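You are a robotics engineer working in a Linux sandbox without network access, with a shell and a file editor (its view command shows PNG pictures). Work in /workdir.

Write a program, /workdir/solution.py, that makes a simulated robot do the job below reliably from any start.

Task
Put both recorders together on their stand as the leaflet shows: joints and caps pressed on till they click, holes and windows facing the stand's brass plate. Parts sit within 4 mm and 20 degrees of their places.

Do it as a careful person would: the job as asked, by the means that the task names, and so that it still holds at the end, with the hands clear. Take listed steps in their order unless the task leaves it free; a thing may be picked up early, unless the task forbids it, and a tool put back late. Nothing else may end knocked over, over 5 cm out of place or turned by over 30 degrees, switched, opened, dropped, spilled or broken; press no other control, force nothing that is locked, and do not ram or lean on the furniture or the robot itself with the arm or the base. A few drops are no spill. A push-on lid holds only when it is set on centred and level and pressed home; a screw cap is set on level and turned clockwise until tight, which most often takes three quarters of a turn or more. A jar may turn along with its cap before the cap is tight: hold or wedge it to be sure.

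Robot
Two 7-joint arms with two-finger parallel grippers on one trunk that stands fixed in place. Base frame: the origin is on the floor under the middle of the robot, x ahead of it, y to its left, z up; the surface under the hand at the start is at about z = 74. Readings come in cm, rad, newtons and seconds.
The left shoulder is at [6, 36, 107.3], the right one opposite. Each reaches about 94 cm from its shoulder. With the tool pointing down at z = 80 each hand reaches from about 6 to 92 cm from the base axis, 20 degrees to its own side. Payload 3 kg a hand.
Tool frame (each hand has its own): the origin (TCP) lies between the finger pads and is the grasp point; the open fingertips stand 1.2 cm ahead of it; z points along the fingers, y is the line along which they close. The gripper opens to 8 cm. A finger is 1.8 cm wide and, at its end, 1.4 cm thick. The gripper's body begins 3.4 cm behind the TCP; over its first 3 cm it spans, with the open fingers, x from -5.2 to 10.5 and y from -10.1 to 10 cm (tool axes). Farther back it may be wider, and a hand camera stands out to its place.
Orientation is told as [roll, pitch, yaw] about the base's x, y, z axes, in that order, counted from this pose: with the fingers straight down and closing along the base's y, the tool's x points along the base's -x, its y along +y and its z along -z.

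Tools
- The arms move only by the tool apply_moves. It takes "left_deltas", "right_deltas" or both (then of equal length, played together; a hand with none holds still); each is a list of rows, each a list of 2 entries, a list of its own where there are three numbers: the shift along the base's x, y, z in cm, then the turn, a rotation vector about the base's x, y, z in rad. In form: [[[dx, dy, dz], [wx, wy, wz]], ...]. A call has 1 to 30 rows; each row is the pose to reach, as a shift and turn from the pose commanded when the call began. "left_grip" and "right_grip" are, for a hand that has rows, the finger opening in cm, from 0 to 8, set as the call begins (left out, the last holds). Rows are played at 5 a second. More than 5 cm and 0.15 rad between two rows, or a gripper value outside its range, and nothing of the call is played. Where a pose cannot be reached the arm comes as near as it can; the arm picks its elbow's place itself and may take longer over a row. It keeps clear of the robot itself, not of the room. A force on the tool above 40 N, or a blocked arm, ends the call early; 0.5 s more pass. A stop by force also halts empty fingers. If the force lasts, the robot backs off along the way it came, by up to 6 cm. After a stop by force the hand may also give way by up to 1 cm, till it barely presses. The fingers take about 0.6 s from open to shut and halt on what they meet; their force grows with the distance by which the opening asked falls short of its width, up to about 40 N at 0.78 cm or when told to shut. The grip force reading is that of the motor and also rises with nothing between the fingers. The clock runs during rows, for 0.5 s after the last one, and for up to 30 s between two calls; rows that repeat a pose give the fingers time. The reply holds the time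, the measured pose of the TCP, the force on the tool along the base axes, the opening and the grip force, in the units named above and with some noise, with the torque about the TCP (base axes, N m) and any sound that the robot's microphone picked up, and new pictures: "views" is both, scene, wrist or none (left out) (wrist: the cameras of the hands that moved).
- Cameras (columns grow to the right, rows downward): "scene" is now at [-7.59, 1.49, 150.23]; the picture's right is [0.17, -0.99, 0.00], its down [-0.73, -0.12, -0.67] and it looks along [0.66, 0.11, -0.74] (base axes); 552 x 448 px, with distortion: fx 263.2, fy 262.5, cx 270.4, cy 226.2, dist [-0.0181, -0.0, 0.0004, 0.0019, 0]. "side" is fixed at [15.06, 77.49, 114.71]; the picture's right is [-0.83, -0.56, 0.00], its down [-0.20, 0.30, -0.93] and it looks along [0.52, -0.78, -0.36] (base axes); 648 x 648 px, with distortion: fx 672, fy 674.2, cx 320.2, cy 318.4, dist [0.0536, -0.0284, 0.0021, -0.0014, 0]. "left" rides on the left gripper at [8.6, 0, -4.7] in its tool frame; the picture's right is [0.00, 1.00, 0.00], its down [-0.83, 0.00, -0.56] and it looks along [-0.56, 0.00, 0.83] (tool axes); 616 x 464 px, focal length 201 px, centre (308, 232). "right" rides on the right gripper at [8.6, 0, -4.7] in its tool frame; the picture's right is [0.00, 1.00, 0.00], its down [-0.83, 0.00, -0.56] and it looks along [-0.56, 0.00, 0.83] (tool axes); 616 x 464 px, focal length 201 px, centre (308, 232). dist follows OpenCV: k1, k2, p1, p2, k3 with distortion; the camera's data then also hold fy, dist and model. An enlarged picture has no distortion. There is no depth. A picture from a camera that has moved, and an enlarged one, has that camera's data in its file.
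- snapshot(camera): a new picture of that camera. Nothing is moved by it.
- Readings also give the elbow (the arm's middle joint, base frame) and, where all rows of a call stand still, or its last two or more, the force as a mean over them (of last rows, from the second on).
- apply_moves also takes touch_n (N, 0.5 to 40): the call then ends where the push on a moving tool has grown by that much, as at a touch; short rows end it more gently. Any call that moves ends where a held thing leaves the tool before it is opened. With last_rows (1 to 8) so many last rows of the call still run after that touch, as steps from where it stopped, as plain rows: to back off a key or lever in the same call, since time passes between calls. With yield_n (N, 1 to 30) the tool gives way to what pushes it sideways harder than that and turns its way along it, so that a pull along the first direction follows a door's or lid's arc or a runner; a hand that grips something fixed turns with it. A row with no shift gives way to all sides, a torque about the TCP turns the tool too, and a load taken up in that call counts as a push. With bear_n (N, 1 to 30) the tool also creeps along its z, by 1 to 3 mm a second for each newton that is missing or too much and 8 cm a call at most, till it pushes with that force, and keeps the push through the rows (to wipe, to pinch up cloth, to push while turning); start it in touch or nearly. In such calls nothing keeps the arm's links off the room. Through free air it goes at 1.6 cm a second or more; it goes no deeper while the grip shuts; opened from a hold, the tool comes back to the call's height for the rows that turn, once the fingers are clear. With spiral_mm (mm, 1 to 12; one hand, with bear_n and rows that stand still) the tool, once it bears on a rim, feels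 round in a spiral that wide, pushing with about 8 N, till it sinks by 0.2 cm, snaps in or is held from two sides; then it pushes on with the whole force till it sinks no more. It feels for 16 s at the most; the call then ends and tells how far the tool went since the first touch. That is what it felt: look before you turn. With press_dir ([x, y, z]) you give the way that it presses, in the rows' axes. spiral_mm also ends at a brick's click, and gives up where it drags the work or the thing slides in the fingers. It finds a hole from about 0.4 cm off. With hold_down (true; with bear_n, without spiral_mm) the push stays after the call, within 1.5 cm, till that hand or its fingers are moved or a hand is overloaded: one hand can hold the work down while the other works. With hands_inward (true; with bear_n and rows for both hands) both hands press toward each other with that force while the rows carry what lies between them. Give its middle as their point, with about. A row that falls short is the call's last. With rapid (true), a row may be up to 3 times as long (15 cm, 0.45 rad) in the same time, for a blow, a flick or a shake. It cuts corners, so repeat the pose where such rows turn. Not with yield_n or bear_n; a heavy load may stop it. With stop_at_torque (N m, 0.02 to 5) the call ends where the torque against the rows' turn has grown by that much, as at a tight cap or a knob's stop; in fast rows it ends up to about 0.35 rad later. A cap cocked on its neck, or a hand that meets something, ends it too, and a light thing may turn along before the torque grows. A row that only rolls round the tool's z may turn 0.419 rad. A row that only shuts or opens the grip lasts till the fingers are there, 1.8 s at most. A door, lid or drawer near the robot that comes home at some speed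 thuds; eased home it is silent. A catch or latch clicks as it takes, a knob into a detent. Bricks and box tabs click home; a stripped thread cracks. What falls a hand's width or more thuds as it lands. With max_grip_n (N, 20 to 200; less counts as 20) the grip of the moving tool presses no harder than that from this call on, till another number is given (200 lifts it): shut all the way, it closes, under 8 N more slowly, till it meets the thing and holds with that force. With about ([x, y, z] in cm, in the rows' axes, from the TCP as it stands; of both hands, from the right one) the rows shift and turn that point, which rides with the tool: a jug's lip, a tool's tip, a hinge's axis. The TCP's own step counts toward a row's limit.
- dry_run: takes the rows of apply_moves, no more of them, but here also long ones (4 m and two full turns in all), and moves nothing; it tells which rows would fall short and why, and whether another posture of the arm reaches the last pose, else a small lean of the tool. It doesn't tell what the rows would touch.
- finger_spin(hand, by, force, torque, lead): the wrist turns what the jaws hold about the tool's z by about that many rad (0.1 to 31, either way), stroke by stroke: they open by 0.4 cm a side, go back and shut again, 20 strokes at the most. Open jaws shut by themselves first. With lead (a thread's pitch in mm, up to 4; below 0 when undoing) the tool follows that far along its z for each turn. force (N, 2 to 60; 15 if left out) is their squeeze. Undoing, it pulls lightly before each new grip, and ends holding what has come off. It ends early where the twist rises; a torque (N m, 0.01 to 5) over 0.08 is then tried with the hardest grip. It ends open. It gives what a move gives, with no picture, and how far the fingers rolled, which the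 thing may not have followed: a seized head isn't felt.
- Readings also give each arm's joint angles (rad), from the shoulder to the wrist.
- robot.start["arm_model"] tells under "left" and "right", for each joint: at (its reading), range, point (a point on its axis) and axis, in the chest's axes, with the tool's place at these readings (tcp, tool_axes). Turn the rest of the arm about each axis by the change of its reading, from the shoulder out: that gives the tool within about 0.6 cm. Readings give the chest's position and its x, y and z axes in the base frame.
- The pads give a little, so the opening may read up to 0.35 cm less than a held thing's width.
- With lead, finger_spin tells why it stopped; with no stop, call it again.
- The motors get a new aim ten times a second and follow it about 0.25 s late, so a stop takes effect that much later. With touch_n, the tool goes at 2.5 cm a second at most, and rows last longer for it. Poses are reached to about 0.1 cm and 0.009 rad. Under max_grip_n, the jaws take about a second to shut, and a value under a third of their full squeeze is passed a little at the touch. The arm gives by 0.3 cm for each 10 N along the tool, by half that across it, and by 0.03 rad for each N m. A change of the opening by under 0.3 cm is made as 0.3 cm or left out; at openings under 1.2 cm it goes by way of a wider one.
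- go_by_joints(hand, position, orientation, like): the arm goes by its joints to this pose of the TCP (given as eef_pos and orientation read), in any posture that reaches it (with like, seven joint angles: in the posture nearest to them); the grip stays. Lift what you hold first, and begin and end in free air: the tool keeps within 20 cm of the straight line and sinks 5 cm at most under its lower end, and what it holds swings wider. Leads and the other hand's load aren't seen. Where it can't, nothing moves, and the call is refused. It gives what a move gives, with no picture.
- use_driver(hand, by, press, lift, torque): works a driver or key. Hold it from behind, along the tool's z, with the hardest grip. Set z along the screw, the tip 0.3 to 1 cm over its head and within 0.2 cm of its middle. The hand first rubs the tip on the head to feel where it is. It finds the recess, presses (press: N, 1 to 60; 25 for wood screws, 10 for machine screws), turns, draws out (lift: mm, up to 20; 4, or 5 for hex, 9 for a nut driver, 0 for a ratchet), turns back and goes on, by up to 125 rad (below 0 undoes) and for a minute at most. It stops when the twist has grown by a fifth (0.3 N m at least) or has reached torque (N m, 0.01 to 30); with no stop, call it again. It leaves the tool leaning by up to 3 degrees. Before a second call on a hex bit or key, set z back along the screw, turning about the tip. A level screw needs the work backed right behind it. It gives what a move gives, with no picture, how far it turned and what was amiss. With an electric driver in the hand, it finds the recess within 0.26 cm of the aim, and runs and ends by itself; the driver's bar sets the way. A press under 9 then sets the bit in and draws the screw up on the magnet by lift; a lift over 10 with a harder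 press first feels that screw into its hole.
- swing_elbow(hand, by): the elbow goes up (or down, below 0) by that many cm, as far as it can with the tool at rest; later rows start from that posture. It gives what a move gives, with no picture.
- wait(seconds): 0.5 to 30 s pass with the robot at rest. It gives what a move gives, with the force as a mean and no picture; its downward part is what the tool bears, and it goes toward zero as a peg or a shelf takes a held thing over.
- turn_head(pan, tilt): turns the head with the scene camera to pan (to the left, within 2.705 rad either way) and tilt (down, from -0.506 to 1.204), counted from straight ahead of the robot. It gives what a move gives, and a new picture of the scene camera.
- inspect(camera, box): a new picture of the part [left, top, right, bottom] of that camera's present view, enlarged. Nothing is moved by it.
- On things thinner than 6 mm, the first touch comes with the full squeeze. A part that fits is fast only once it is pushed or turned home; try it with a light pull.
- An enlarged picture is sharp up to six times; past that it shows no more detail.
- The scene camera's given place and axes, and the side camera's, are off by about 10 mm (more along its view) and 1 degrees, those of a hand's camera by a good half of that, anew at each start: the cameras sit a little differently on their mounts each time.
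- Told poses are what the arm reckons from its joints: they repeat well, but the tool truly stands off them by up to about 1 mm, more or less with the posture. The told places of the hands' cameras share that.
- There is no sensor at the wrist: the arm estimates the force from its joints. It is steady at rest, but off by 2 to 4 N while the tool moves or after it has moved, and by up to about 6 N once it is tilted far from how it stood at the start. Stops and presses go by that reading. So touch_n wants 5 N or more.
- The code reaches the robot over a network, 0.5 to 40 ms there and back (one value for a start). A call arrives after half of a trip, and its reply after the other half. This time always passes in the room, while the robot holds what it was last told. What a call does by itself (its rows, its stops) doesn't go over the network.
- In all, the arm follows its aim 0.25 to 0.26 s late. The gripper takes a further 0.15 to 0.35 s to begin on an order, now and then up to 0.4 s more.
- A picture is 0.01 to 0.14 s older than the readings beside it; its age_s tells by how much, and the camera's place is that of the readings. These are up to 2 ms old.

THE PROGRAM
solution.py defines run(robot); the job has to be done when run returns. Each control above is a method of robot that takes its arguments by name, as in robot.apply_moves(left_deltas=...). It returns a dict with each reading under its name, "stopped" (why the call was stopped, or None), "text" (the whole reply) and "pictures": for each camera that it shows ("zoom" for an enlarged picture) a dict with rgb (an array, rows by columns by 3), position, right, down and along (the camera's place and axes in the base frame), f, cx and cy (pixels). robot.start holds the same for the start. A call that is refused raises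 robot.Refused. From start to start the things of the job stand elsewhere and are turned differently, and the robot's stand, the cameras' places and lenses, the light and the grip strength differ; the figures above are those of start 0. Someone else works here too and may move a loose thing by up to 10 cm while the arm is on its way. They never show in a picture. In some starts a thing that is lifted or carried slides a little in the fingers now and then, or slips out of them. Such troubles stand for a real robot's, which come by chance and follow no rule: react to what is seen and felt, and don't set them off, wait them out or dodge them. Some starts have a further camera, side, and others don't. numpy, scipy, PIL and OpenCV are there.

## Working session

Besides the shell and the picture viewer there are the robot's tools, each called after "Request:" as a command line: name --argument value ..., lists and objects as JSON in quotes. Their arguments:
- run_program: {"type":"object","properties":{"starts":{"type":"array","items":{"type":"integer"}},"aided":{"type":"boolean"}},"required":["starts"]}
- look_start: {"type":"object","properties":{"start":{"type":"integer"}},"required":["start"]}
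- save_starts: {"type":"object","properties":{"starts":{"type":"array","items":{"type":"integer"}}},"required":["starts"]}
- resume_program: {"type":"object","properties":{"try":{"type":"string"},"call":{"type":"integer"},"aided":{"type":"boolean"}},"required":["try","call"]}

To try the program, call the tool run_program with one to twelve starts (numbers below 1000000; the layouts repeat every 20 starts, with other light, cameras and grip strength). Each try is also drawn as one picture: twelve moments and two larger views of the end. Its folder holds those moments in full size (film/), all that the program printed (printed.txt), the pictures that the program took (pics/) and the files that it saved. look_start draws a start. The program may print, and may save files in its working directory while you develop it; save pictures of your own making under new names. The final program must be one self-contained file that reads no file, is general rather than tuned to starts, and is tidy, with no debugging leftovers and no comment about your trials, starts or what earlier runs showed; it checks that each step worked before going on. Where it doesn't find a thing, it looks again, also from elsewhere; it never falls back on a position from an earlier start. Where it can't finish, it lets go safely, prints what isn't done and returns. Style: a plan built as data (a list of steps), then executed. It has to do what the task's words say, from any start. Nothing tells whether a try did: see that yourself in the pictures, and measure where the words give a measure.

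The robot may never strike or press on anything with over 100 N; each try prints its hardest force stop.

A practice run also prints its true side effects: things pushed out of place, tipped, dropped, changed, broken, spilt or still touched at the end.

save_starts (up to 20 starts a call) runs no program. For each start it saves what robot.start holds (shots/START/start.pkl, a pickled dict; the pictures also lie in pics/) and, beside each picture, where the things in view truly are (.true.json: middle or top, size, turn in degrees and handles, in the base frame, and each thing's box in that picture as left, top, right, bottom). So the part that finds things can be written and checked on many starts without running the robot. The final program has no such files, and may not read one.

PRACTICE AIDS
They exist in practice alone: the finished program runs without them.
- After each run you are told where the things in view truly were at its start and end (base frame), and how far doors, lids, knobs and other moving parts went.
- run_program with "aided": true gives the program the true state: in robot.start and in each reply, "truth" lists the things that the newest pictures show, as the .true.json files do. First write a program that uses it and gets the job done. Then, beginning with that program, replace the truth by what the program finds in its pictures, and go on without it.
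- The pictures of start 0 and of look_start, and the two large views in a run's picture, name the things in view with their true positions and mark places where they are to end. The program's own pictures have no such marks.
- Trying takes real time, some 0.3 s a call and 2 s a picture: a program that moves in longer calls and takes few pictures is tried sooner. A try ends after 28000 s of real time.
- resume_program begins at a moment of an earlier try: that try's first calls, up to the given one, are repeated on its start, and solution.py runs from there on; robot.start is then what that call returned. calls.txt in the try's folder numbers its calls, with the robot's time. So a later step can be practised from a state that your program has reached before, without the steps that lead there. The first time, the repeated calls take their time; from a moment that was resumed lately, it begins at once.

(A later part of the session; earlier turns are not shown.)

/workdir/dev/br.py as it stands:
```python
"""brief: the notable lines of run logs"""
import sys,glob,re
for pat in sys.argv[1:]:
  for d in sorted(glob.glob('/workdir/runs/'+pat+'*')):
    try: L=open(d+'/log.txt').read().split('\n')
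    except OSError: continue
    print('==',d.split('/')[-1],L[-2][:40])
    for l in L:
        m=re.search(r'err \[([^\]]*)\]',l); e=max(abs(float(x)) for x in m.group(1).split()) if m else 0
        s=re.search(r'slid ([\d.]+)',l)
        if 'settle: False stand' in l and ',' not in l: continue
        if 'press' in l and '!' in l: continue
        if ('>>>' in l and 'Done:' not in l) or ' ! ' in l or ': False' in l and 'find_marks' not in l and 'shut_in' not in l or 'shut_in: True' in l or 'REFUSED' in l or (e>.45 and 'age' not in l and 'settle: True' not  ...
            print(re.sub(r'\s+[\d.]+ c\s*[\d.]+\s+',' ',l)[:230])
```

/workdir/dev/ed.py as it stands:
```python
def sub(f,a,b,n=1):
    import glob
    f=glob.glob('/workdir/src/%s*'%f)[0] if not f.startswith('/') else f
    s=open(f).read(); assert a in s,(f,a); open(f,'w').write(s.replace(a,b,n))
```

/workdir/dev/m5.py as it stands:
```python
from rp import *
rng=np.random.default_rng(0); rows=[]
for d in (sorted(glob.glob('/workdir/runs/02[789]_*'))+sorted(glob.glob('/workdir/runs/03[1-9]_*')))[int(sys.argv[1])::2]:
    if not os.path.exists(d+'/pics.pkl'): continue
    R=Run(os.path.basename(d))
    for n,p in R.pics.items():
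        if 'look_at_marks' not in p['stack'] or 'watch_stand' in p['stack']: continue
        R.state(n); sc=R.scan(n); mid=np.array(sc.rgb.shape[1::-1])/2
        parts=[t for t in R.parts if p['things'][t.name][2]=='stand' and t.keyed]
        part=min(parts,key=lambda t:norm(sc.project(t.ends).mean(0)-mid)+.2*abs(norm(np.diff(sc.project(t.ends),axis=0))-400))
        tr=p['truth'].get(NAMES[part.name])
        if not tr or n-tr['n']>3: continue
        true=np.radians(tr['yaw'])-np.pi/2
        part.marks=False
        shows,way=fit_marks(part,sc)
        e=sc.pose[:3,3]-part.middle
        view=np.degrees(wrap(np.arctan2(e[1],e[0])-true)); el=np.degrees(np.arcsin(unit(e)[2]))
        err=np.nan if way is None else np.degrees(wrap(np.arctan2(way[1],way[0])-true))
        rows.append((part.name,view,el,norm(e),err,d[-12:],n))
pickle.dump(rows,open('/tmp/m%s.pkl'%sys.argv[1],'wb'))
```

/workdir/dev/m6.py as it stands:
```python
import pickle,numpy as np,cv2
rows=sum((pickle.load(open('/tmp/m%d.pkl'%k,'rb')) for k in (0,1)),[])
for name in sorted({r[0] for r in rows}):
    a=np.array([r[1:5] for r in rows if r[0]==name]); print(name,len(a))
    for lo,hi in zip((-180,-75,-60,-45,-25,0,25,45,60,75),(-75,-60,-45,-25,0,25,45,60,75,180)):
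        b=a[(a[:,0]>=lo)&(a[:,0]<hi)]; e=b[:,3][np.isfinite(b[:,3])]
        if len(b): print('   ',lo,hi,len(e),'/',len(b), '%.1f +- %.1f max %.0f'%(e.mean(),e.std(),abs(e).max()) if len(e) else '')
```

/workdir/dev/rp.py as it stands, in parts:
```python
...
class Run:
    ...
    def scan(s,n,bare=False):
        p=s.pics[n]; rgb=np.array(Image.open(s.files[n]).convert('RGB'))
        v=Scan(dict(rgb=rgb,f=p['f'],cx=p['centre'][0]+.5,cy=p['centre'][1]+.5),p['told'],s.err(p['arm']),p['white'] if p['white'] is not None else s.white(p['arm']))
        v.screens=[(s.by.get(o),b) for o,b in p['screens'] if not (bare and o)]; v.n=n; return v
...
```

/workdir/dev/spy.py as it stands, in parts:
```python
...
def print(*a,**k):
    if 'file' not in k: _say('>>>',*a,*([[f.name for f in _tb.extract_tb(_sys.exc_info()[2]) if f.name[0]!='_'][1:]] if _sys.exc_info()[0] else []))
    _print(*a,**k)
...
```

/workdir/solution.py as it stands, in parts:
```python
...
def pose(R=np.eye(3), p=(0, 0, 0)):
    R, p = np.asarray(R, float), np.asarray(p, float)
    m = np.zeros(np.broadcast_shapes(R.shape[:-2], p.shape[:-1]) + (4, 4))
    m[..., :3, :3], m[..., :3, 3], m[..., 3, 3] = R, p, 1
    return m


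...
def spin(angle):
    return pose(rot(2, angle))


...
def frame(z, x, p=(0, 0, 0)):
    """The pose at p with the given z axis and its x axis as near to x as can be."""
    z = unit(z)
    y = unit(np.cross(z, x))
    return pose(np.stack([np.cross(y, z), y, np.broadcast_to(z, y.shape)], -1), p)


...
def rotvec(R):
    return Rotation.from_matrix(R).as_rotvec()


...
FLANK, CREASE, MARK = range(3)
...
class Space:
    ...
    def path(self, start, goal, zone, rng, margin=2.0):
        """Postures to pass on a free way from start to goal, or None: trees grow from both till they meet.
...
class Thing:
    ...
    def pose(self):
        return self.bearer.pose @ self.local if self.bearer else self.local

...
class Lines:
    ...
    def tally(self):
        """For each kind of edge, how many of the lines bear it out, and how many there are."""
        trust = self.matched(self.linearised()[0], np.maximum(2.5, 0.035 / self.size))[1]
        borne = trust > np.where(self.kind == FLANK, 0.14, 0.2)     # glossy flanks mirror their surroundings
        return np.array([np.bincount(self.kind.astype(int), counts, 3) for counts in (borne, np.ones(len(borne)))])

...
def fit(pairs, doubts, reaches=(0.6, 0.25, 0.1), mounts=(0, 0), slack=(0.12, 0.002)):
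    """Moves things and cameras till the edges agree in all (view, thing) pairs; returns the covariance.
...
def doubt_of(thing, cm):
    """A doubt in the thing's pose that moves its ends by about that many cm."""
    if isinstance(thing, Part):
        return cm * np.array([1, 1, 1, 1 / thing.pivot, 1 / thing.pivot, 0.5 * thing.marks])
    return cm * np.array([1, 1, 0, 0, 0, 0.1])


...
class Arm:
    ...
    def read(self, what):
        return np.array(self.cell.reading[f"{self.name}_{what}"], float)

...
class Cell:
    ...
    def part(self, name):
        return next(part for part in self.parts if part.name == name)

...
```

```bash
cd /workdir/dev; cp ../solution.py final_033.py; cp -r ../src src_033; cat > /tmp/e.py <<'E'
import sys; sys.path.insert(0,'/workdir/dev')
from ed import sub
sub('80','''    P, known, tried = part.pose, part.marks, []
    for turn in np.linspace(-0.9, 0.9, 9):
        part.pose, part.marks = frame(P[:3, 2], scan.pose[:3, 3] - P[:3, 3], P[:3, 3]) @ spin(turn), True
        fit([(scan, part)], {part: doubt_of(part, 0.15)}, (0.4, 0.2, 0.1))
        tried.append((part.tally[:, MARK] @ [1, -0.7], part.support, part.pose[:3, 0]))
    part.pose, part.marks = P, known
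    score, support, way = max(tried, key=lambda entry: entry[0])
''','''    P, known, tried = part.pose, part.marks, []
    facing = frame(P[:3, 2], scan.pose[:3, 3] - P[:3, 3], P[:3, 3])
    for turn in np.linspace(-0.9, 0.9, 9):
        part.pose, part.marks = facing @ spin(turn), True
        fit([(scan, part)], {part: doubt_of(part, 0.15)}, (0.4, 0.2, 0.1))
        tried.append((part.tally[:, MARK] @ [1, -0.7], part.support, rotvec(facing[:3, :3].T @ part.pose[:3, :3])[2]))
    part.pose, part.marks = P, known
    score, support, turn = max(tried, key=lambda entry: entry[0])
    turn += np.sign(turn) * np.interp(abs(turn), [0.75, 1], [0, 0.085])    # at a slant, holes seem nearer the middle
    way = (facing @ spin(turn))[:3, 0]
''')
E
python /tmp/e.py; diff -r src_033 ../src; (timeout 560 python m5.py 0 & timeout 560 python m5.py 1 & wait) 2>&1 | tail -5; python m6.py
```

```text
diff -r src_033/80_skills.py ../src/80_skills.py
257a258
>     facing = frame(P[:3, 2], scan.pose[:3, 3] - P[:3, 3], P[:3, 3])
259c260
<         part.pose, part.marks = frame(P[:3, 2], scan.pose[:3, 3] - P[:3, 3], P[:3, 3]) @ spin(turn), True
---
>         part.pose, part.marks = facing @ spin(turn), True
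261c262
<         tried.append((part.tally[:, MARK] @ [1, -0.7], part.support, part.pose[:3, 0]))
---
>         tried.append((part.tally[:, MARK] @ [1, -0.7], part.support, rotvec(facing[:3, :3].T @ part.pose[:3, :3])[2]))
263c264,266
<     score, support, way = max(tried, key=lambda entry: entry[0])
---
>     score, support, turn = max(tried, key=lambda entry: entry[0])
>     turn += np.sign(turn) * np.interp(abs(turn), [0.75, 1], [0, 0.085])    # at a slant, holes seem nearer the middle
>     way = (facing @ spin(turn))[:3, 0]
brown body 101
    -180 -75 0 / 2 
    -75 -60 4 / 7 0.6 +- 1.8 max 4
    -45 -25 7 / 7 0.4 +- 0.8 max 1
    -25 0 35 / 35 -0.1 +- 0.9 max 4
    0 25 36 / 36 -0.4 +- 0.4 max 2
    25 45 8 / 8 -1.1 +- 0.4 max 2
    45 60 1 / 1 -3.4 +- 0.0 max 3
    60 75 2 / 2 1.7 +- 2.1 max 4
    75 180 0 / 3 
brown foot 218
    -180 -75 0 / 7 
    -75 -60 4 / 10 1.0 +- 0.3 max 1
    -60 -45 4 / 5 5.6 +- 1.6 max 7
    -45 -25 19 / 20 0.8 +- 0.5 max 2
    -25 0 53 / 53 0.0 +- 0.4 max 1
    0 25 80 / 80 -0.5 +- 0.5 max 2
    25 45 26 / 26 -1.6 +- 0.4 max 3
    45 60 2 / 4 -6.0 +- 0.8 max 7
    60 75 0 / 3 
    75 180 0 / 10 
brown head 34
    -180 -75 0 / 1 
    -75 -60 3 / 3 -3.9 +- 0.7 max 5
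    -25 0 15 / 15 -0.7 +- 0.7 max 2
    0 25 13 / 13 -0.4 +- 0.7 max 2
    45 60 1 / 1 4.2 +- 0.0 max 4
    75 180 0 / 1 
cream body 87
    -75 -60 2 / 2 -0.6 +- 0.5 max 1
    -60 -45 5 / 5 -1.2 +- 0.9 max 3
    -45 -25 5 / 5 -1.9 +- 0.5 max 3
    -25 0 36 / 36 -0.4 +- 0.4 max 1
    0 25 38 / 38 -0.2 +- 0.5 max 1
    75 180 0 / 1 
cream head 33
    -75 -60 1 / 1 -3.3 +- 0.0 max 3
    -60 -45 1 / 1 -3.4 +- 0.0 max 3
    -45 -25 2 / 2 -3.4 +- 0.1 max 4
    -25 0 9 / 9 -0.1 +- 0.6 max 1
    0 25 20 / 20 0.1 +- 0.4 max 1
```

```bash
cd /workdir; cat src/[0-9]*.py > solution.py; awk 'length>120' solution.py | wc -l; python -c "import ast;ast.parse(open('solution.py').read())"
```

```text
0
```

Request:
run_program --starts '[615,635,655,613,604,605,606,608,609,610,611,612]'

```text
start 615: the program ran to its end; ended at 861 s after 627 calls; force stops 0; side effects: none; picture: runs/034_start615/film.png
truly, at the start (base frame, cm): recorder stand middle [70.0, -7.2, 76.9], turned 92.0 degrees; cream body joint middle [68.8, -36.4, 76.4], turned -100.0 degrees; brown foot joint middle [70.6, 26.0, 77.5], turned -170.0 degrees; cream head joint middle [74.7, -26.3, 76.4], turned -100.0 degrees; cream mouthpiece cap middle [76.7, -30.4, 75.7], turned 171.0 degrees; brown body joint middle [69.0, 20.9, 76.6], turned -77.0 degrees; brown head joint middle [75.5, 13.2, 76.7], turned -77.0 degrees; brown mouthpiece cap middle [61.3, -21.6, 76.0], turned -161.0 degrees; descant parts board middle [70.3, 16.6, 75.3], turned -77.0 degrees; sopranino parts board middle [69.9, -30.6, 75.2], turned -100.0 degrees
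truly, at the end (base frame, cm): recorder stand middle [70.0, -7.2, 76.9], turned 92.0 degrees; cream body joint middle [69.0, -2.3, 85.0], turned 92.0 degrees; brown foot joint middle [69.3, -12.2, 79.5], turned 91.0 degrees; cream head joint middle [69.0, -2.3, 96.6], turned 97.0 degrees; cream mouthpiece cap middle [69.0, -2.3, 100.2], turned 177.0 degrees; brown body joint middle [69.4, -12.2, 90.1], turned 91.0 degrees; brown head joint middle [69.4, -12.2, 103.3], turned 91.0 degrees; brown mouthpiece cap middle [69.4, -12.1, 108.0], turned -178.0 degrees; closet door middle [37.7, -76.6, 105.6], slid to 88.0 (shut 0.0, open 88.0)
truly, parts that move: closet door slides from 0 (shut) to 880 (open) mm: 880 at the start, 880 to 880 on the way, 880 at the end
Done: lay ready (cream cap).
Done: lay ready (brown foot).
Done: lay ready (brown cap).
Done: put on (cream body).
Done: face plate (cream body).
Done: put on (cream head).
Done: put on (cream cap).
Done: put on (brown foot).
Done: face plate (brown foot).
Done: put on (brown body).
Done: face plate (brown body).
Done: put on (brown head).
Done: put on (brown cap).
Done: face plate (cream body).
Done: face plate (brown body).

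start 635: the program ran to its end; ended at 839 s after 606 calls; force stops 0; side effects: none; picture: runs/034_start635/film.png
truly, at the start (base frame, cm): recorder stand middle [70.0, -7.2, 76.9], turned 92.0 degrees; cream body joint middle [68.8, -36.4, 76.4], turned -100.0 degrees; brown foot joint middle [70.6, 26.0, 77.5], turned -170.0 degrees; cream head joint middle [74.7, -26.3, 76.4], turned -100.0 degrees; cream mouthpiece cap middle [76.7, -30.4, 75.7], turned 171.0 degrees; brown body joint middle [69.0, 20.9, 76.6], turned -77.0 degrees; brown head joint middle [75.5, 13.2, 76.7], turned -77.0 degrees; brown mouthpiece cap middle [61.3, -21.6, 76.0], turned -161.0 degrees; descant parts board middle [70.3, 16.6, 75.3], turned -77.0 degrees; sopranino parts board middle [69.9, -30.6, 75.2], turned -100.0 degrees
truly, at the end (base frame, cm): recorder stand middle [69.9, -7.2, 76.9], turned 92.0 degrees; cream body joint middle [68.9, -2.3, 85.0], turned 94.0 degrees; brown foot joint middle [69.3, -12.2, 79.5], turned 94.0 degrees; cream head joint middle [68.9, -2.3, 96.6], turned 90.0 degrees; cream mouthpiece cap middle [68.9, -2.3, 100.2], turned 165.0 degrees; brown body joint middle [69.4, -12.2, 90.1], turned 95.0 degrees; brown head joint middle [69.4, -12.2, 103.2], turned 95.0 degrees; brown mouthpiece cap middle [69.4, -12.2, 108.0], turned -157.0 degrees; closet door middle [37.7, -76.6, 105.6], slid to 88.0 (shut 0.0, open 88.0)
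truly, parts that move: closet door slides from 0 (shut) to 880 (open) mm: 880 at the start, 880 to 880 on the way, 880 at the end
Done: lay ready (cream cap).
Done: lay ready (brown foot).
Done: lay ready (brown cap).
Done: put on (cream body).
Done: face plate (cream body).
Done: put on (cream head).
Done: put on (cream cap).
Done: put on (brown foot).
Done: face plate (brown foot).
Done: put on (brown body).
Done: face plate (brown body).
Done: put on (brown head).
Done: put on (brown cap).
Done: face plate (cream body).
Done: face plate (brown body).

start 655: the program ran to its end; ended at 794 s after 592 calls; force stops 0; side effects: none; picture: runs/034_start655/film.png
truly, at the start (base frame, cm): recorder stand middle [70.0, -7.2, 76.9], turned 92.0 degrees; cream body joint middle [68.8, -36.4, 76.4], turned -100.0 degrees; brown foot joint middle [70.6, 26.0, 77.5], turned -170.0 degrees; cream head joint middle [74.7, -26.3, 76.4], turned -100.0 degrees; cream mouthpiece cap middle [76.7, -30.4, 75.7], turned 171.0 degrees; brown body joint middle [69.0, 20.9, 76.6], turned -77.0 degrees; brown head joint middle [75.5, 13.2, 76.7], turned -77.0 degrees; brown mouthpiece cap middle [61.3, -21.6, 76.0], turned -161.0 degrees; descant parts board middle [70.3, 16.6, 75.3], turned -77.0 degrees; sopranino parts board middle [69.9, -30.6, 75.2], turned -100.0 degrees; yellow paint bottle middle [101.8, 31.3, 81.8], turned -82.0 degrees; blue paint bottle middle [103.0, 23.1, 81.8], turned -68.0 degrees
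truly, at the end (base frame, cm): recorder stand middle [70.0, -7.2, 76.9], turned 92.0 degrees; cream body joint middle [69.0, -2.3, 85.0], turned 92.0 degrees; brown foot joint middle [69.4, -12.2, 79.5], turned 90.0 degrees; cream head joint middle [69.0, -2.2, 96.7], turned 90.0 degrees; cream mouthpiece cap middle [69.0, -2.2, 100.2], turned 151.0 degrees; brown body joint middle [69.4, -12.2, 90.1], turned 95.0 degrees; brown head joint middle [69.4, -12.2, 103.2], turned 92.0 degrees; brown mouthpiece cap middle [69.4, -12.2, 108.0], turned -163.0 degrees; closet door middle [37.7, -76.6, 105.6], slid to 88.0 (shut 0.0, open 88.0)
truly, parts that move: closet door slides from 0 (shut) to 880 (open) mm: 880 at the start, 880 to 880 on the way, 880 at the end
Done: lay ready (cream cap).
Done: lay ready (brown foot).
Done: lay ready (brown cap).
Done: put on (cream body).
Done: face plate (cream body).
Done: put on (cream head).
Done: put on (cream cap).
Done: put on (brown foot).
Done: face plate (brown foot).
brown body: go_by_joints was refused: it found no way there; nothing moved
Done: put on (brown body).
Done: face plate (brown body).
Done: put on (brown head).
Done: put on (brown cap).
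Done: face plate (cream body).
Done: face plate (brown body).

start 613: the program ran to its end; ended at 796 s after 583 calls; force stops 0; side effects: none; picture: runs/034_start613/film.png
truly, at the start (base frame, cm): recorder stand middle [71.4, 2.6, 76.9], turned 114.0 degrees; cream body joint middle [73.4, -26.5, 76.4], turned -90.0 degrees; brown foot joint middle [70.1, 25.7, 77.5], turned 108.0 degrees; cream head joint middle [77.4, -15.5, 76.4], turned -90.0 degrees; cream mouthpiece cap middle [81.6, -20.0, 75.7], turned -65.0 degrees; brown body joint middle [73.9, 31.5, 76.6], turned -82.0 degrees; brown head joint middle [79.6, 23.2, 76.7], turned -82.0 degrees; brown mouthpiece cap middle [63.3, -19.3, 76.0], turned 178.0 degrees; sopranino parts board middle [73.5, -20.5, 75.2], turned -90.0 degrees; descant parts board middle [74.7, 27.0, 75.3], turned -82.0 degrees
truly, at the end (base frame, cm): recorder stand middle [71.4, 2.6, 76.9], turned 114.0 degrees; cream body joint middle [68.6, 6.8, 85.0], turned 114.0 degrees; brown foot joint middle [72.6, -2.3, 79.5], turned 114.0 degrees; cream head joint middle [68.6, 6.8, 96.6], turned 114.0 degrees; cream mouthpiece cap middle [68.6, 6.8, 100.2], turned -173.0 degrees; brown body joint middle [72.6, -2.3, 90.1], turned 116.0 degrees; brown head joint middle [72.7, -2.2, 103.2], turned 114.0 degrees; brown mouthpiece cap middle [72.7, -2.2, 108.0], turned -168.0 degrees; closet door middle [42.7, -66.6, 105.6], slid to 88.0 (shut 0.0, open 88.0)
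truly, parts that move: closet door slides from 0 (shut) to 880 (open) mm: 880 at the start, 880 to 880 on the way, 880 at the end
Done: lay ready (cream cap).
Done: lay ready (brown foot).
Done: lay ready (brown cap).
Done: put on (cream body).
Done: face plate (cream body).
Done: put on (cream head).
Done: put on (cream cap).
Done: put on (brown foot).
Done: face plate (brown foot).
Done: put on (brown body).
Done: face plate (brown body).
Done: put on (brown head).
brown cap: the brown cap slipped out of the fingers
Done: put on (brown cap).
Done: face plate (cream body).
Done: face plate (brown body).

start 604: the program ran to its end; ended at 880 s after 635 calls; force stops 0; side effects: none; picture: runs/034_start604/film.png
truly, at the start (base frame, cm): recorder stand middle [63.2, 0.8, 76.9], turned 122.0 degrees; cream body joint middle [68.1, -30.0, 76.4], turned -96.0 degrees; brown foot joint middle [60.7, 12.7, 76.9], turned -60.0 degrees; cream head joint middle [73.2, -19.5, 76.4], turned -96.0 degrees; cream mouthpiece cap middle [63.5, -16.0, 75.7], turned 76.0 degrees; brown body joint middle [68.2, 30.0, 76.6], turned -90.0 degrees; brown head joint middle [72.9, 21.0, 76.7], turned -90.0 degrees; brown mouthpiece cap middle [54.7, -25.3, 75.7], turned -82.0 degrees; sopranino parts board middle [68.7, -24.1, 75.2], turned -96.0 degrees; descant parts board middle [68.5, 25.5, 75.3], turned -90.0 degrees
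truly, at the end (base frame, cm): recorder stand middle [63.2, 0.8, 76.9], turned 122.0 degrees; cream body joint middle [59.8, 4.6, 85.0], turned 123.0 degrees; brown foot joint middle [65.1, -3.8, 79.5], turned 123.0 degrees; cream head joint middle [59.8, 4.6, 96.6], turned 122.0 degrees; cream mouthpiece cap middle [59.8, 4.6, 100.2], turned 164.0 degrees; brown body joint middle [65.2, -3.8, 90.1], turned 126.0 degrees; brown head joint middle [65.2, -3.8, 103.2], turned 118.0 degrees; brown mouthpiece cap middle [65.2, -3.8, 108.0], turned -170.0 degrees; closet door middle [37.7, -71.6, 105.6], slid to 88.0 (shut 0.0, open 88.0)
truly, parts that move: closet door slides from 0 (shut) to 880 (open) mm: 880 at the start, 880 to 880 on the way, 880 at the end
Done: lay ready (cream cap).
Done: lay ready (brown foot).
Done: lay ready (brown cap).
Done: put on (cream body).
Done: face plate (cream body).
Done: put on (cream head).
Done: put on (cream cap).
Done: put on (brown foot).
Done: face plate (brown foot).
Done: put on (brown body).
Done: face plate (brown body).
Done: put on (brown head).
Done: put on (brown cap).
Done: face plate (cream body).
Done: face plate (brown body).

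start 605: the program ran to its end; ended at 723 s after 524 calls; force stops 0; side effects: none; picture: runs/034_start605/film.png
truly, at the start (base frame, cm): recorder stand middle [65.1, 0.9, 76.9], turned -14.0 degrees; cream body joint middle [75.0, -31.9, 76.4], turned -99.0 degrees; brown foot joint middle [82.0, 34.0, 77.5], turned 73.0 degrees; cream head joint middle [80.8, -21.7, 76.4], turned -99.0 degrees; cream mouthpiece cap middle [82.5, -27.3, 75.7], turned 177.0 degrees; brown body joint middle [75.6, 31.7, 76.6], turned -115.0 degrees; brown head joint middle [76.0, 21.6, 76.7], turned -115.0 degrees; brown mouthpiece cap middle [76.5, -26.7, 76.0], turned -171.0 degrees; sopranino parts board middle [76.1, -26.0, 75.2], turned -99.0 degrees; descant parts board middle [73.9, 27.5, 75.3], turned -115.0 degrees
truly, at the end (base frame, cm): recorder stand middle [65.1, 0.9, 76.9], turned -14.0 degrees; cream body joint middle [70.1, 0.4, 85.0], turned -14.0 degrees; brown foot joint middle [60.5, 2.9, 79.5], turned -14.0 degrees; cream head joint middle [70.1, 0.4, 96.7], turned -14.0 degrees; cream mouthpiece cap middle [70.2, 0.4, 100.3], turned -179.0 degrees; brown body joint middle [60.5, 3.0, 90.1], turned -14.0 degrees; brown head joint middle [60.6, 3.0, 103.2], turned -10.0 degrees; brown mouthpiece cap middle [60.6, 2.9, 108.0], turned 166.0 degrees; closet door middle [42.7, -71.6, 105.6], slid to 88.0 (shut 0.0, open 88.0)
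truly, parts that move: closet door slides from 0 (shut) to 880 (open) mm: 880 at the start, 880 to 880 on the way, 880 at the end
Done: lay ready (cream cap).
Done: lay ready (brown foot).
Done: lay ready (brown cap).
Done: put on (cream body).
Done: face plate (cream body).
Done: put on (cream head).
Done: put on (cream cap).
Done: put on (brown foot).
Done: face plate (brown foot).
Done: put on (brown body).
Done: face plate (brown body).
Done: put on (brown head).
Done: put on (brown cap).
Done: face plate (cream body).
Done: face plate (brown body).

start 606: the program ran to its end; ended at 742 s after 538 calls; force stops 0; side effects: none; picture: runs/034_start606/film.png
truly, at the start (base frame, cm): recorder stand middle [56.3, -7.1, 76.9], turned -23.0 degrees; cream body joint middle [60.2, -41.8, 76.4], turned -85.0 degrees; brown foot joint middle [47.6, 2.8, 75.4], turned 159.0 degrees; cream head joint middle [63.1, -30.5, 76.4], turned -85.0 degrees; cream mouthpiece cap middle [60.3, -21.2, 75.1], turned 83.0 degrees; brown body joint middle [58.2, 20.0, 76.6], turned -90.0 degrees; brown head joint middle [62.9, 11.0, 76.7], turned -90.0 degrees; brown mouthpiece cap middle [50.6, -33.9, 76.0], turned -24.0 degrees; descant parts board middle [58.5, 15.5, 75.3], turned -90.0 degrees; sopranino parts board middle [59.7, -35.9, 75.2], turned -85.0 degrees
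truly, at the end (base frame, cm): recorder stand middle [56.0, -7.2, 76.9], turned -22.0 degrees; cream body joint middle [60.9, -8.3, 85.0], turned -23.0 degrees; brown foot joint middle [51.6, -4.6, 79.5], turned -23.0 degrees; cream head joint middle [60.9, -8.3, 96.6], turned -22.0 degrees; cream mouthpiece cap middle [60.9, -8.3, 100.2], turned 72.0 degrees; brown body joint middle [51.6, -4.6, 90.1], turned -22.0 degrees; brown head joint middle [51.6, -4.5, 103.2], turned -24.0 degrees; brown mouthpiece cap middle [51.6, -4.5, 108.0], turned 179.0 degrees; sopranino parts board middle [59.7, -35.7, 75.2], turned -85.0 degrees
truly, parts that move: closet door slides from 0 (shut) to 880 (open) mm: 880 at the start, 880 to 880 on the way, 880 at the end
Done: lay ready (cream cap).
Done: lay ready (brown foot).
Done: lay ready (brown cap).
Done: put on (cream body).
Done: face plate (cream body).
Done: put on (cream head).
Done: put on (cream cap).
brown foot: the brown foot slipped out of the fingers
Done: put on (brown foot).
Done: face plate (brown foot).
Done: put on (brown body).
Done: face plate (brown body).
Done: put on (brown head).
Done: put on (brown cap).
Done: face plate (cream body).
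Done: face plate (brown body).

start 608: the program ran to its end; ended at 625 s after 476 calls; force stops 0; side effects: none; picture: runs/034_start608/film.png
truly, at the start (base frame, cm): recorder stand middle [66.9, 7.9, 76.9], turned -81.0 degrees; cream body joint middle [68.8, -25.6, 76.4], turned -86.0 degrees; brown foot joint middle [61.5, 22.0, 77.5], turned -17.0 degrees; cream head joint middle [72.1, -14.4, 76.4], turned -86.0 degrees; cream mouthpiece cap middle [65.1, -9.8, 75.5], turned 4.0 degrees; brown body joint middle [68.6, 34.2, 76.6], turned -90.0 degrees; brown head joint middle [73.2, 25.2, 76.7], turned -90.0 degrees; brown mouthpiece cap middle [57.6, -12.1, 76.0], turned 81.0 degrees; descant parts board middle [68.9, 29.6, 75.3], turned -90.0 degrees
truly, at the end (base frame, cm): recorder stand middle [66.9, 7.9, 76.9], turned -81.0 degrees; cream body joint middle [68.5, 3.1, 85.0], turned -81.0 degrees; brown foot joint middle [66.9, 13.0, 79.5], turned -83.0 degrees; cream head joint middle [68.5, 3.1, 96.6], turned -81.0 degrees; cream mouthpiece cap middle [68.5, 3.1, 100.2], turned 179.0 degrees; brown body joint middle [66.9, 13.0, 90.1], turned -82.0 degrees; brown head joint middle [66.9, 13.0, 103.2], turned -82.0 degrees; brown mouthpiece cap middle [66.9, 13.0, 108.0], turned 39.0 degrees; closet door middle [37.7, -66.6, 105.6], slid to 88.0 (shut 0.0, open 88.0)
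truly, parts that move: closet door slides from 0 (shut) to 880 (open) mm: 880 at the start, 880 to 880 on the way, 880 at the end
Done: lay ready (cream cap).
Done: lay ready (brown foot).
Done: lay ready (brown cap).
Done: put on (cream body).
Done: face plate (cream body).
Done: put on (cream head).
Done: put on (cream cap).
Done: put on (brown foot).
Done: face plate (brown foot).
Done: put on (brown body).
Done: face plate (brown body).
Done: put on (brown head).
Done: put on (brown cap).
Done: face plate (cream body).
Done: face plate (brown body).

start 609: the program ran to its end; ended at 728 s after 550 calls; force stops 0; side effects: none; picture: runs/034_start609/film.png
truly, at the start (base frame, cm): recorder stand middle [59.5, -1.8, 76.9], turned -19.0 degrees; cream body joint middle [65.2, -30.8, 76.4], turned -97.0 degrees; brown foot joint middle [60.5, 18.3, 77.5], turned -113.0 degrees; cream head joint middle [70.5, -20.3, 76.4], turned -97.0 degrees; cream mouthpiece cap middle [53.4, -14.7, 75.1], turned 6.0 degrees; brown body joint middle [68.7, 30.2, 76.6], turned -87.0 degrees; brown head joint middle [73.9, 21.5, 76.7], turned -87.0 degrees; brown mouthpiece cap middle [73.1, -9.2, 75.4], turned -111.0 degrees; sopranino parts board middle [66.0, -24.8, 75.2], turned -97.0 degrees; recorder leaflet middle [93.9, -7.5, 87.3], turned -89.0 degrees; descant parts board middle [69.3, 25.7, 75.3], turned -87.0 degrees
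truly, at the end (base frame, cm): recorder stand middle [59.5, -1.8, 76.9], turned -19.0 degrees; cream body joint middle [64.4, -2.6, 85.0], turned -19.0 degrees; brown foot joint middle [55.0, 0.6, 79.5], turned -15.0 degrees; cream head joint middle [64.4, -2.6, 96.6], turned -19.0 degrees; cream mouthpiece cap middle [64.4, -2.6, 100.2], turned 65.0 degrees; brown body joint middle [55.0, 0.6, 90.1], turned -19.0 degrees; brown head joint middle [55.0, 0.6, 103.2], turned -19.0 degrees; brown mouthpiece cap middle [55.0, 0.6, 108.0], turned -62.0 degrees; closet door middle [32.7, -71.6, 105.6], slid to 88.0 (shut 0.0, open 88.0)
truly, parts that move: closet door slides from 0 (shut) to 880 (open) mm: 880 at the start, 880 to 880 on the way, 880 at the end
Done: lay ready (cream cap).
Done: lay ready (brown foot).
Done: lay ready (brown cap).
Done: put on (cream body).
Done: face plate (cream body).
Done: put on (cream head).
cream cap: the cream cap is not where it was
cream cap: the cream cap is not where it was
Done: put on (cream cap).
Done: put on (brown foot).
Done: face plate (brown foot).
Done: put on (brown body).
Done: face plate (brown body).
Done: put on (brown head).
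Done: put on (brown cap).
Done: face plate (cream body).
Done: face plate (brown body).

start 610: the program ran to its end; ended at 701 s after 534 calls; force stops 0; side effects: none; picture: runs/034_start610/film.png
truly, at the start (base frame, cm): recorder stand middle [69.6, -5.0, 76.9], turned -128.0 degrees; cream body joint middle [74.4, -37.3, 76.4], turned -92.0 degrees; brown foot joint middle [72.9, 9.5, 75.4], turned 161.0 degrees; cream head joint middle [78.8, -26.5, 76.4], turned -92.0 degrees; cream mouthpiece cap middle [85.2, -21.3, 75.4], turned -154.0 degrees; brown body joint middle [75.7, 26.4, 76.6], turned -98.0 degrees; brown head joint middle [79.0, 16.8, 76.7], turned -98.0 degrees; brown mouthpiece cap middle [83.8, -31.6, 76.0], turned 44.0 degrees; descant parts board middle [75.3, 21.8, 75.3], turned -98.0 degrees; sopranino parts board middle [74.7, -31.4, 75.2], turned -92.0 degrees
truly, at the end (base frame, cm): recorder stand middle [69.6, -5.0, 76.9], turned -128.0 degrees; cream body joint middle [67.1, -9.4, 85.0], turned -128.0 degrees; brown foot joint middle [73.3, -1.6, 79.5], turned -128.0 degrees; cream head joint middle [67.1, -9.4, 96.6], turned -129.0 degrees; cream mouthpiece cap middle [67.1, -9.4, 100.2], turned 140.0 degrees; brown body joint middle [73.3, -1.7, 90.1], turned -128.0 degrees; brown head joint middle [73.3, -1.7, 103.2], turned -127.0 degrees; brown mouthpiece cap middle [73.3, -1.7, 107.9], turned 172.0 degrees; closet door middle [42.7, -76.6, 105.6], slid to 88.0 (shut 0.0, open 88.0)
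truly, parts that move: closet door slides from 0 (shut) to 880 (open) mm: 880 at the start, 880 to 880 on the way, 880 at the end
Done: lay ready (cream cap).
Done: lay ready (brown foot).
Done: lay ready (brown cap).
Done: put on (cream body).
Done: face plate (cream body).
Done: put on (cream head).
Done: put on (cream cap).
Done: put on (brown foot).
Done: face plate (brown foot).
Done: put on (brown body).
Done: face plate (brown body).
Done: put on (brown head).
brown cap: the brown cap is not where it was
brown cap: the brown cap is not where it was
Done: put on (brown cap).
Done: face plate (cream body).
Done: face plate (brown body).

start 611: the program ran to its end; ended at 734 s after 559 calls; force stops 0; side effects: none; picture: runs/034_start611/film.png
truly, at the start (base frame, cm): recorder stand middle [70.4, -3.0, 76.9], turned -40.0 degrees; cream body joint middle [68.5, -36.7, 76.4], turned -97.0 degrees; brown foot joint middle [76.1, 6.8, 75.4], turned -177.0 degrees; cream head joint middle [73.7, -26.2, 76.4], turned -97.0 degrees; cream mouthpiece cap middle [59.6, -23.4, 75.7], turned 99.0 degrees; brown body joint middle [68.9, 25.4, 76.6], turned -93.0 degrees; brown head joint middle [73.0, 16.1, 76.7], turned -93.0 degrees; brown mouthpiece cap middle [71.9, -31.6, 76.0], turned 87.0 degrees; descant parts board middle [68.9, 20.8, 75.3], turned -93.0 degrees; sopranino parts board middle [69.2, -30.8, 75.2], turned -97.0 degrees
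truly, at the end (base frame, cm): recorder stand middle [70.4, -3.0, 76.9], turned -40.0 degrees; cream body joint middle [74.8, -5.6, 85.0], turned -41.0 degrees; brown foot joint middle [67.1, 0.8, 79.5], turned -42.0 degrees; cream head joint middle [74.8, -5.6, 96.6], turned -41.0 degrees; cream mouthpiece cap middle [74.8, -5.6, 100.2], turned 105.0 degrees; brown body joint middle [67.1, 0.8, 90.1], turned -40.0 degrees; brown head joint middle [67.2, 0.8, 103.2], turned -46.0 degrees; brown mouthpiece cap middle [67.2, 0.8, 107.9], turned 94.0 degrees; closet door middle [37.7, -76.6, 105.6], slid to 88.0 (shut 0.0, open 88.0)
truly, parts that move: closet door slides from 0 (shut) to 880 (open) mm: 880 at the start, 880 to 880 on the way, 880 at the end
Done: lay ready (cream cap).
Done: lay ready (brown foot).
Done: lay ready (brown cap).
Done: put on (cream body).
Done: face plate (cream body).
Done: put on (cream head).
Done: put on (cream cap).
Done: put on (brown foot).
Done: face plate (brown foot).
Done: put on (brown body).
Done: face plate (brown body).
Done: put on (brown head).
brown cap: the brown cap is not where it was
brown cap: the brown cap is not where it was
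Done: put on (brown cap).
Done: face plate (cream body).
Done: face plate (brown body).

start 612: the program ran to its end; ended at 648 s after 490 calls; force stops 0; side effects: none; picture: runs/034_start612/film.png
truly, at the start (base frame, cm): recorder stand middle [66.8, -11.9, 76.9], turned 19.0 degrees; cream body joint middle [74.3, -40.5, 76.4], turned -87.0 degrees; brown foot joint middle [67.2, 7.4, 77.5], turned -89.0 degrees; cream head joint middle [77.7, -29.3, 76.4], turned -87.0 degrees; cream mouthpiece cap middle [60.7, -28.0, 75.1], turned 8.0 degrees; brown body joint middle [76.4, 20.0, 76.6], turned -90.0 degrees; brown head joint middle [81.1, 11.1, 76.7], turned -90.0 degrees; brown mouthpiece cap middle [85.7, -29.9, 75.8], turned -70.0 degrees; descant parts board middle [76.8, 15.5, 75.3], turned -90.0 degrees; sopranino parts board middle [74.0, -34.5, 75.2], turned -87.0 degrees
truly, at the end (base frame, cm): recorder stand middle [66.8, -11.9, 76.9], turned 19.0 degrees; cream body joint middle [71.2, -9.6, 85.0], turned 17.0 degrees; brown foot joint middle [61.8, -12.7, 79.5], turned 17.0 degrees; cream head joint middle [71.2, -9.6, 96.6], turned 16.0 degrees; cream mouthpiece cap middle [71.2, -9.6, 100.2], turned 171.0 degrees; brown body joint middle [61.8, -12.7, 90.1], turned 20.0 degrees; brown head joint middle [61.8, -12.7, 103.2], turned 20.0 degrees; brown mouthpiece cap middle [61.8, -12.7, 108.0], turned -160.0 degrees; closet door middle [42.7, -81.6, 105.6], slid to 88.0 (shut 0.0, open 88.0)
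truly, parts that move: closet door slides from 0 (shut) to 880 (open) mm: 880 at the start, 880 to 880 on the way, 880 at the end
Done: lay ready (cream cap).
Done: lay ready (brown foot).
Done: lay ready (brown cap).
Done: put on (cream body).
Done: face plate (cream body).
Done: put on (cream head).
Done: put on (cream cap).
Done: put on (brown foot).
Done: face plate (brown foot).
Done: put on (brown body).
Done: face plate (brown body).
Done: put on (brown head).
Done: put on (brown cap).
Done: face plate (cream body).
Done: face plate (brown body).
```

```bash
cd /workdir; cat src/[0-9]*.py | diff - solution.py && echo "solution.py = final build"; python -c "import ast;ast.parse(open('solution.py').read());print('parses')"; grep -nE "open\(|pickle|truth|imread|np\.load|imwrite|\.save\(" solution.py; echo "--- events in run 034"; grep -v "^Done" runs/034_*/printed.txt; echo "--- snaps per try"; for d in runs/034_*; do echo "$d $(grep -ci snap $d/calls.txt)"; done; ls runs/034_start615
```

```text
solution.py = final build
parses
--- events in run 034
runs/034_start606/printed.txt:brown foot: the brown foot slipped out of the fingers
runs/034_start609/printed.txt:cream cap: the cream cap is not where it was
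runs/034_start609/printed.txt:cream cap: the cream cap is not where it was
runs/034_start610/printed.txt:brown cap: the brown cap is not where it was
runs/034_start610/printed.txt:brown cap: the brown cap is not where it was
runs/034_start611/printed.txt:brown cap: the brown cap is not where it was
runs/034_start611/printed.txt:brown cap: the brown cap is not where it was
runs/034_start613/printed.txt:brown cap: the brown cap slipped out of the fingers
runs/034_start655/printed.txt:brown body: go_by_joints was refused: it found no way there; nothing moved
--- snaps per try
runs/034_start604 0
runs/034_start605 0
runs/034_start606 0
runs/034_start608 0
runs/034_start609 0
runs/034_start610 0
runs/034_start611 0
runs/034_start612 0
runs/034_start613 0
runs/034_start615 0
runs/034_start635 0
runs/034_start655 0
calls.txt
film
film.png
pics
printed.txt
solution.py
```

View /workdir/runs/034_start615/film.png

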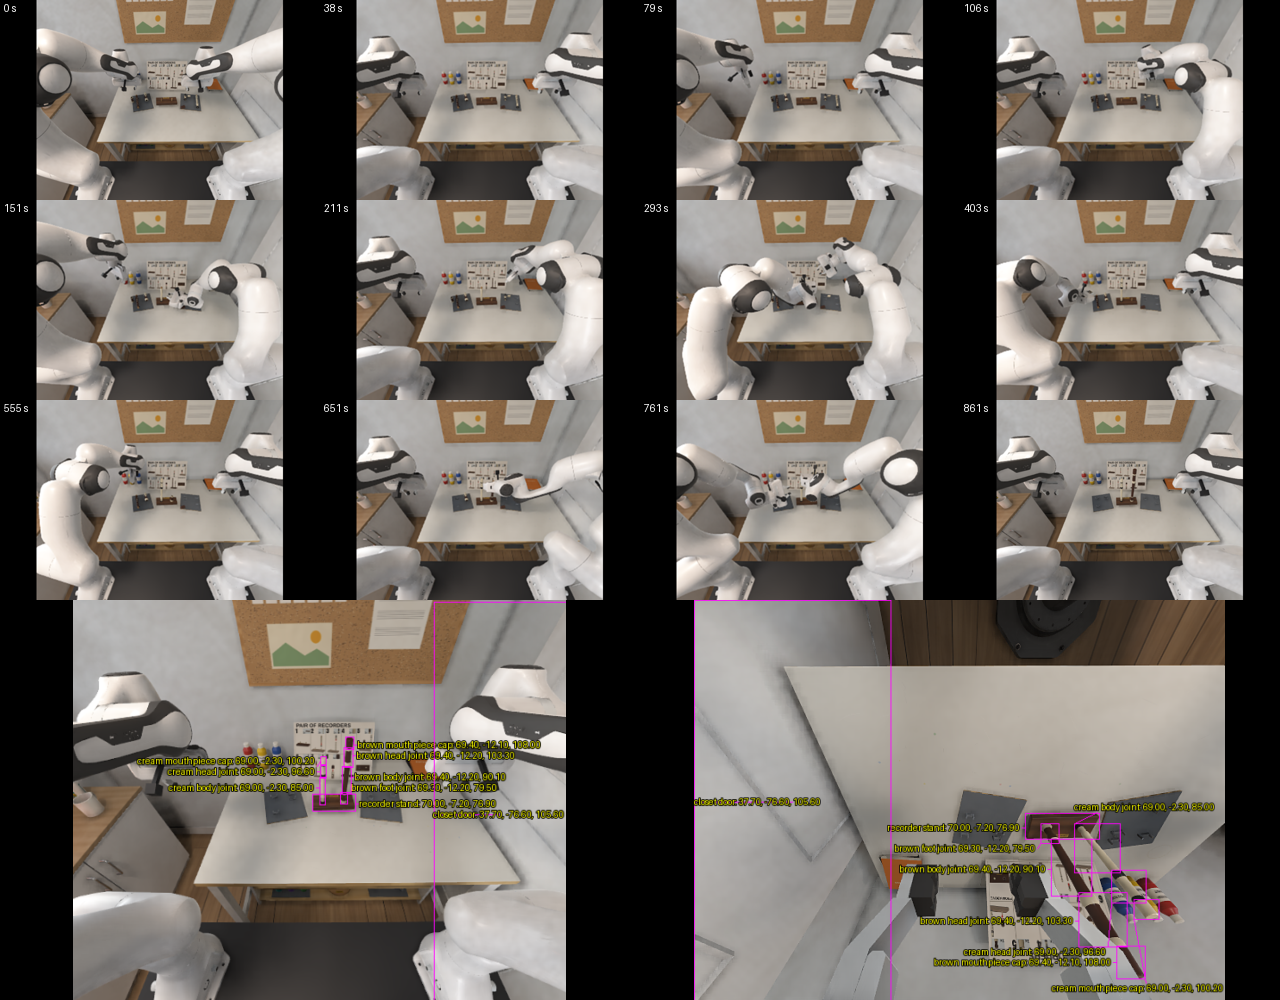

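View /workdir/runs/034_start606/film.png

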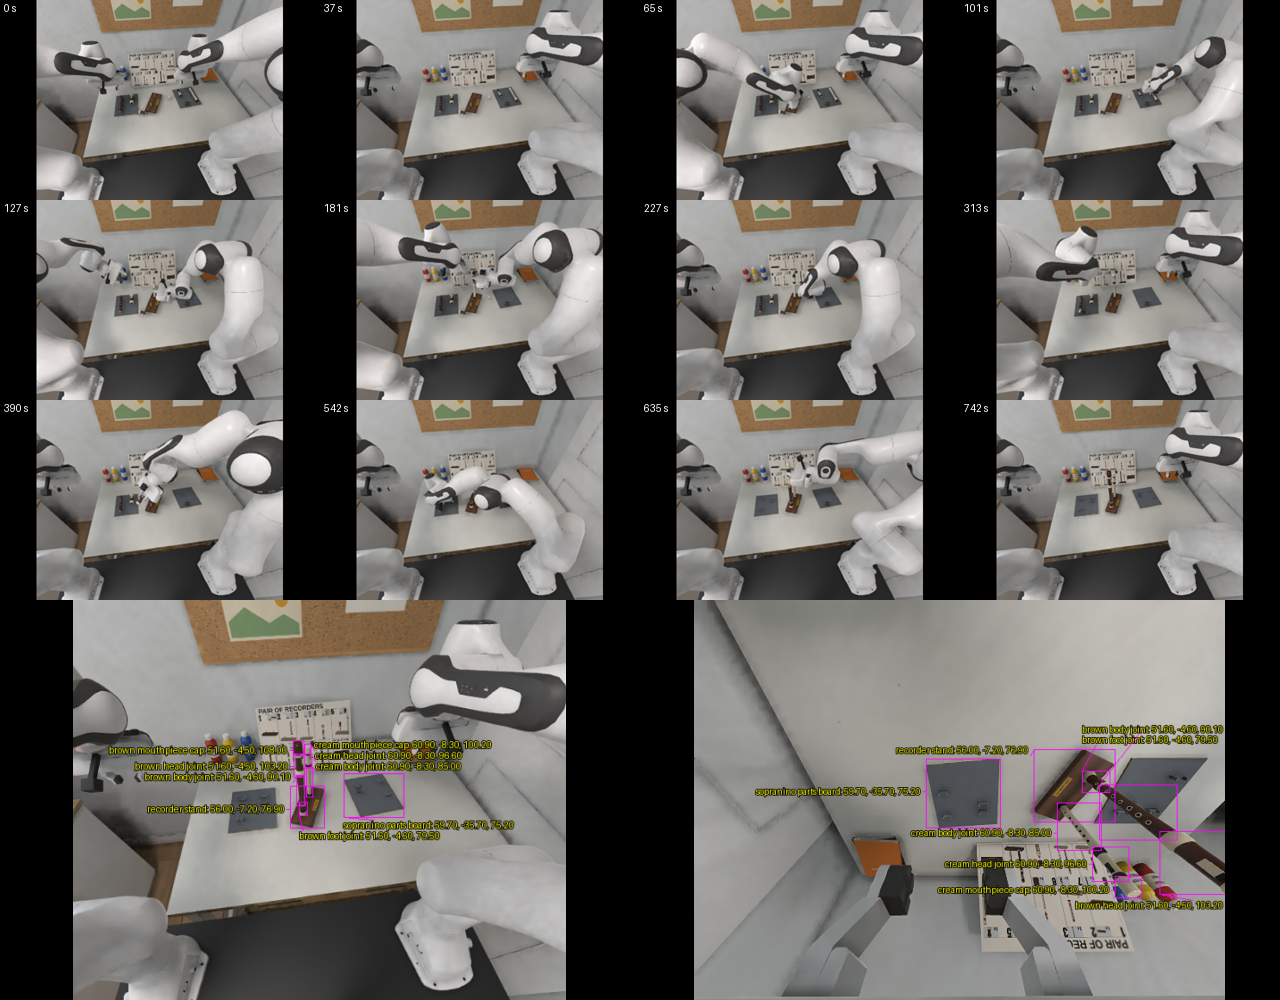

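```bash
cd /workdir; cmp runs/034_start615/solution.py solution.py && echo "tested file == final file"; sed -n '1,3p;200,203p' runs/034_start615/calls.txt | cut -c1-200; echo "--- logged development runs that keep the replies:"; for d in runs/029_* runs/031_*; do echo "$(basename $d) snaps in log: $(grep -ci snap $d/log.txt), in calls.txt: $(grep -ci snap $d/calls.txt)"; done
```

```text
tested file == final file
1 2.2 s go_by_joints
2 4.0 s go_by_joints
3 4.9 s apply_moves
200 284.8 s apply_moves
201 286.1 s apply_moves
202 287.2 s apply_moves
203 288.3 s apply_moves
--- logged development runs that keep the replies:
029_start280 snaps in log: 0, in calls.txt: 0
029_start281 snaps in log: 0, in calls.txt: 0
029_start282 snaps in log: 0, in calls.txt: 0
029_start283 snaps in log: 0, in calls.txt: 0
029_start284 snaps in log: 0, in calls.txt: 0
029_start285 snaps in log: 0, in calls.txt: 0
029_start286 snaps in log: 0, in calls.txt: 0
029_start287 snaps in log: 0, in calls.txt: 0
029_start288 snaps in log: 0, in calls.txt: 0
029_start289 snaps in log: 0, in calls.txt: 0
029_start290 snaps in log: 0, in calls.txt: 0
029_start291 snaps in log: 0, in calls.txt: 0
031_start315 snaps in log: 0, in calls.txt: 0
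031_start335 snaps in log: 0, in calls.txt: 0
```

```bash
cd /workdir; cat dev/log.py | head -70; echo ----; grep -n -i "sound\|heard\|click\|snap\|text" dev/spy.py dev/log.py dev/br.py | cut -c1-220; echo ----; grep -i -h "press\|click\|sound\|heard" runs/031_start315/log.txt | cut -c1-220 | head -30
```

```text
# ======== development log
import pickle as _pk, time as _time, traceback as _tb, warnings as _w
np.set_printoptions(precision=3, suppress=True, linewidth=170)
def dump(name, obj): _pk.dump(obj, open(name + '.pkl', 'wb'))
----
dev/spy.py:33:    heard=[l for l in r['text'].split('\n') if 'heard' in l or 'short' in l]
dev/spy.py:34:    if (r.get('stopped') or heard) and not (_S.get('press') and (heard==['heard: snap'] or 'as much as was asked' in str(r['stopped']))): _say('!',tool,str(r.get('stopped'))[:110],*[h[:120] for h in heard])
dev/spy.py:35:    if _S.get('press'): a=_S['press']; _S['curve'].append('%.2f:%.0f'%(a.pose[2,3]-_S['seat'][2],(a.force-_S['f0'])[2])+('(%.2f)'%norm((a.pose[:3,3]-_S['seat'])[:2]) if not _S['curve'] else '')+'S'*bool(r['
----
  96  146.7 c 24.4    press cream body err [ 0.04 -0.02 -0.04] tilt 0/0 yaw 0 off 0.04 | 0.18:-1(0.04) -0.02:-0 -0.02:4 -0.02:8 -0.03:12 -0.03:-0
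 215  316.1 c 35.7    press cream head err [0.01 0.   0.09] tilt 0/0 yaw 0 off 0.08 | 1.01:3(0.02) 0.91:5 0.81:6 0.66:7 0.61:9 0.56:12 0.51:14 0.44:17 0.40:20 0.03:17! 0.03:4
 267  382.0 c 39.0    press cream cap err [ 0.02 -0.04  0.06] tilt 0/1 off 0.03 | 0.89:0(0.07) 0.67:-1 0.48:-2 0.30:-1 0.10:-1 0.04:2 0.03:5 0.02:9 -0.00:12 -0.12:15! -0.09:-1
 324  459.0 c 43.7    press brown foot err [-0.04 -0.07 -0.02] tilt 0/0 yaw 2 off 0.03 | 0.26:1(0.00) 0.01:-0 0.00:3 0.00:7 0.00:10 0.01:0
 407  574.2 c 51.3    press brown body err [ 0.08 -0.02 -0.01] tilt 0/0 yaw -0 off 0.04 | 0.99:3(0.04) 0.90:6 0.68:5 0.60:8 0.56:12 0.50:16 0.42:20 0.12:18! 0.12:4
 496  694.2 c 59.8    press brown head err [0.03 0.07 0.07] tilt 0/0 yaw -2 off 0.07 | 1.07:4(0.03) 0.87:4 0.65:4 0.60:8 0.56:9 0.51:12 0.43:13 0.30:16 0.27:17 -0.09:16! -0.09:2
 547  758.3 c 64.0    press brown cap err [ 0.02 -0.03  0.08] tilt 0/0 off 0.06 | 0.88:0(0.05) 0.68:0 0.47:0 0.27:-0 0.06:-1 0.05:4 0.05:9 0.03:12 0.01:17 -0.10:20! -0.07:-1
```

```bash
cd /workdir; grep -rIl -i "snap" runs --include=*.txt | head -20; echo ---; grep -rIh -i "snap" runs --include=*.txt | cut -c1-260 | head -8
```

```text
runs/008_start0/calls.txt
runs/006_start0/calls.txt
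runs/009_start0/calls.txt
runs/009_start0/printed.txt
runs/011_start0/calls.txt
runs/011_start0/printed.txt
runs/007_start0/calls.txt
runs/016_start0/log.txt
runs/010_start0/calls.txt
runs/004_start0/calls.txt
runs/017_start104/log.txt
runs/005_start0/calls.txt
runs/005_start0/printed.txt
---
9 11.9 s snapshot
14 19.6 s snapshot
17 23.5 s snapshot
19 23.9 s snapshot
23 26.6 s snapshot
9 11.9 s snapshot
14 19.6 s snapshot
17 23.5 s snapshot
```

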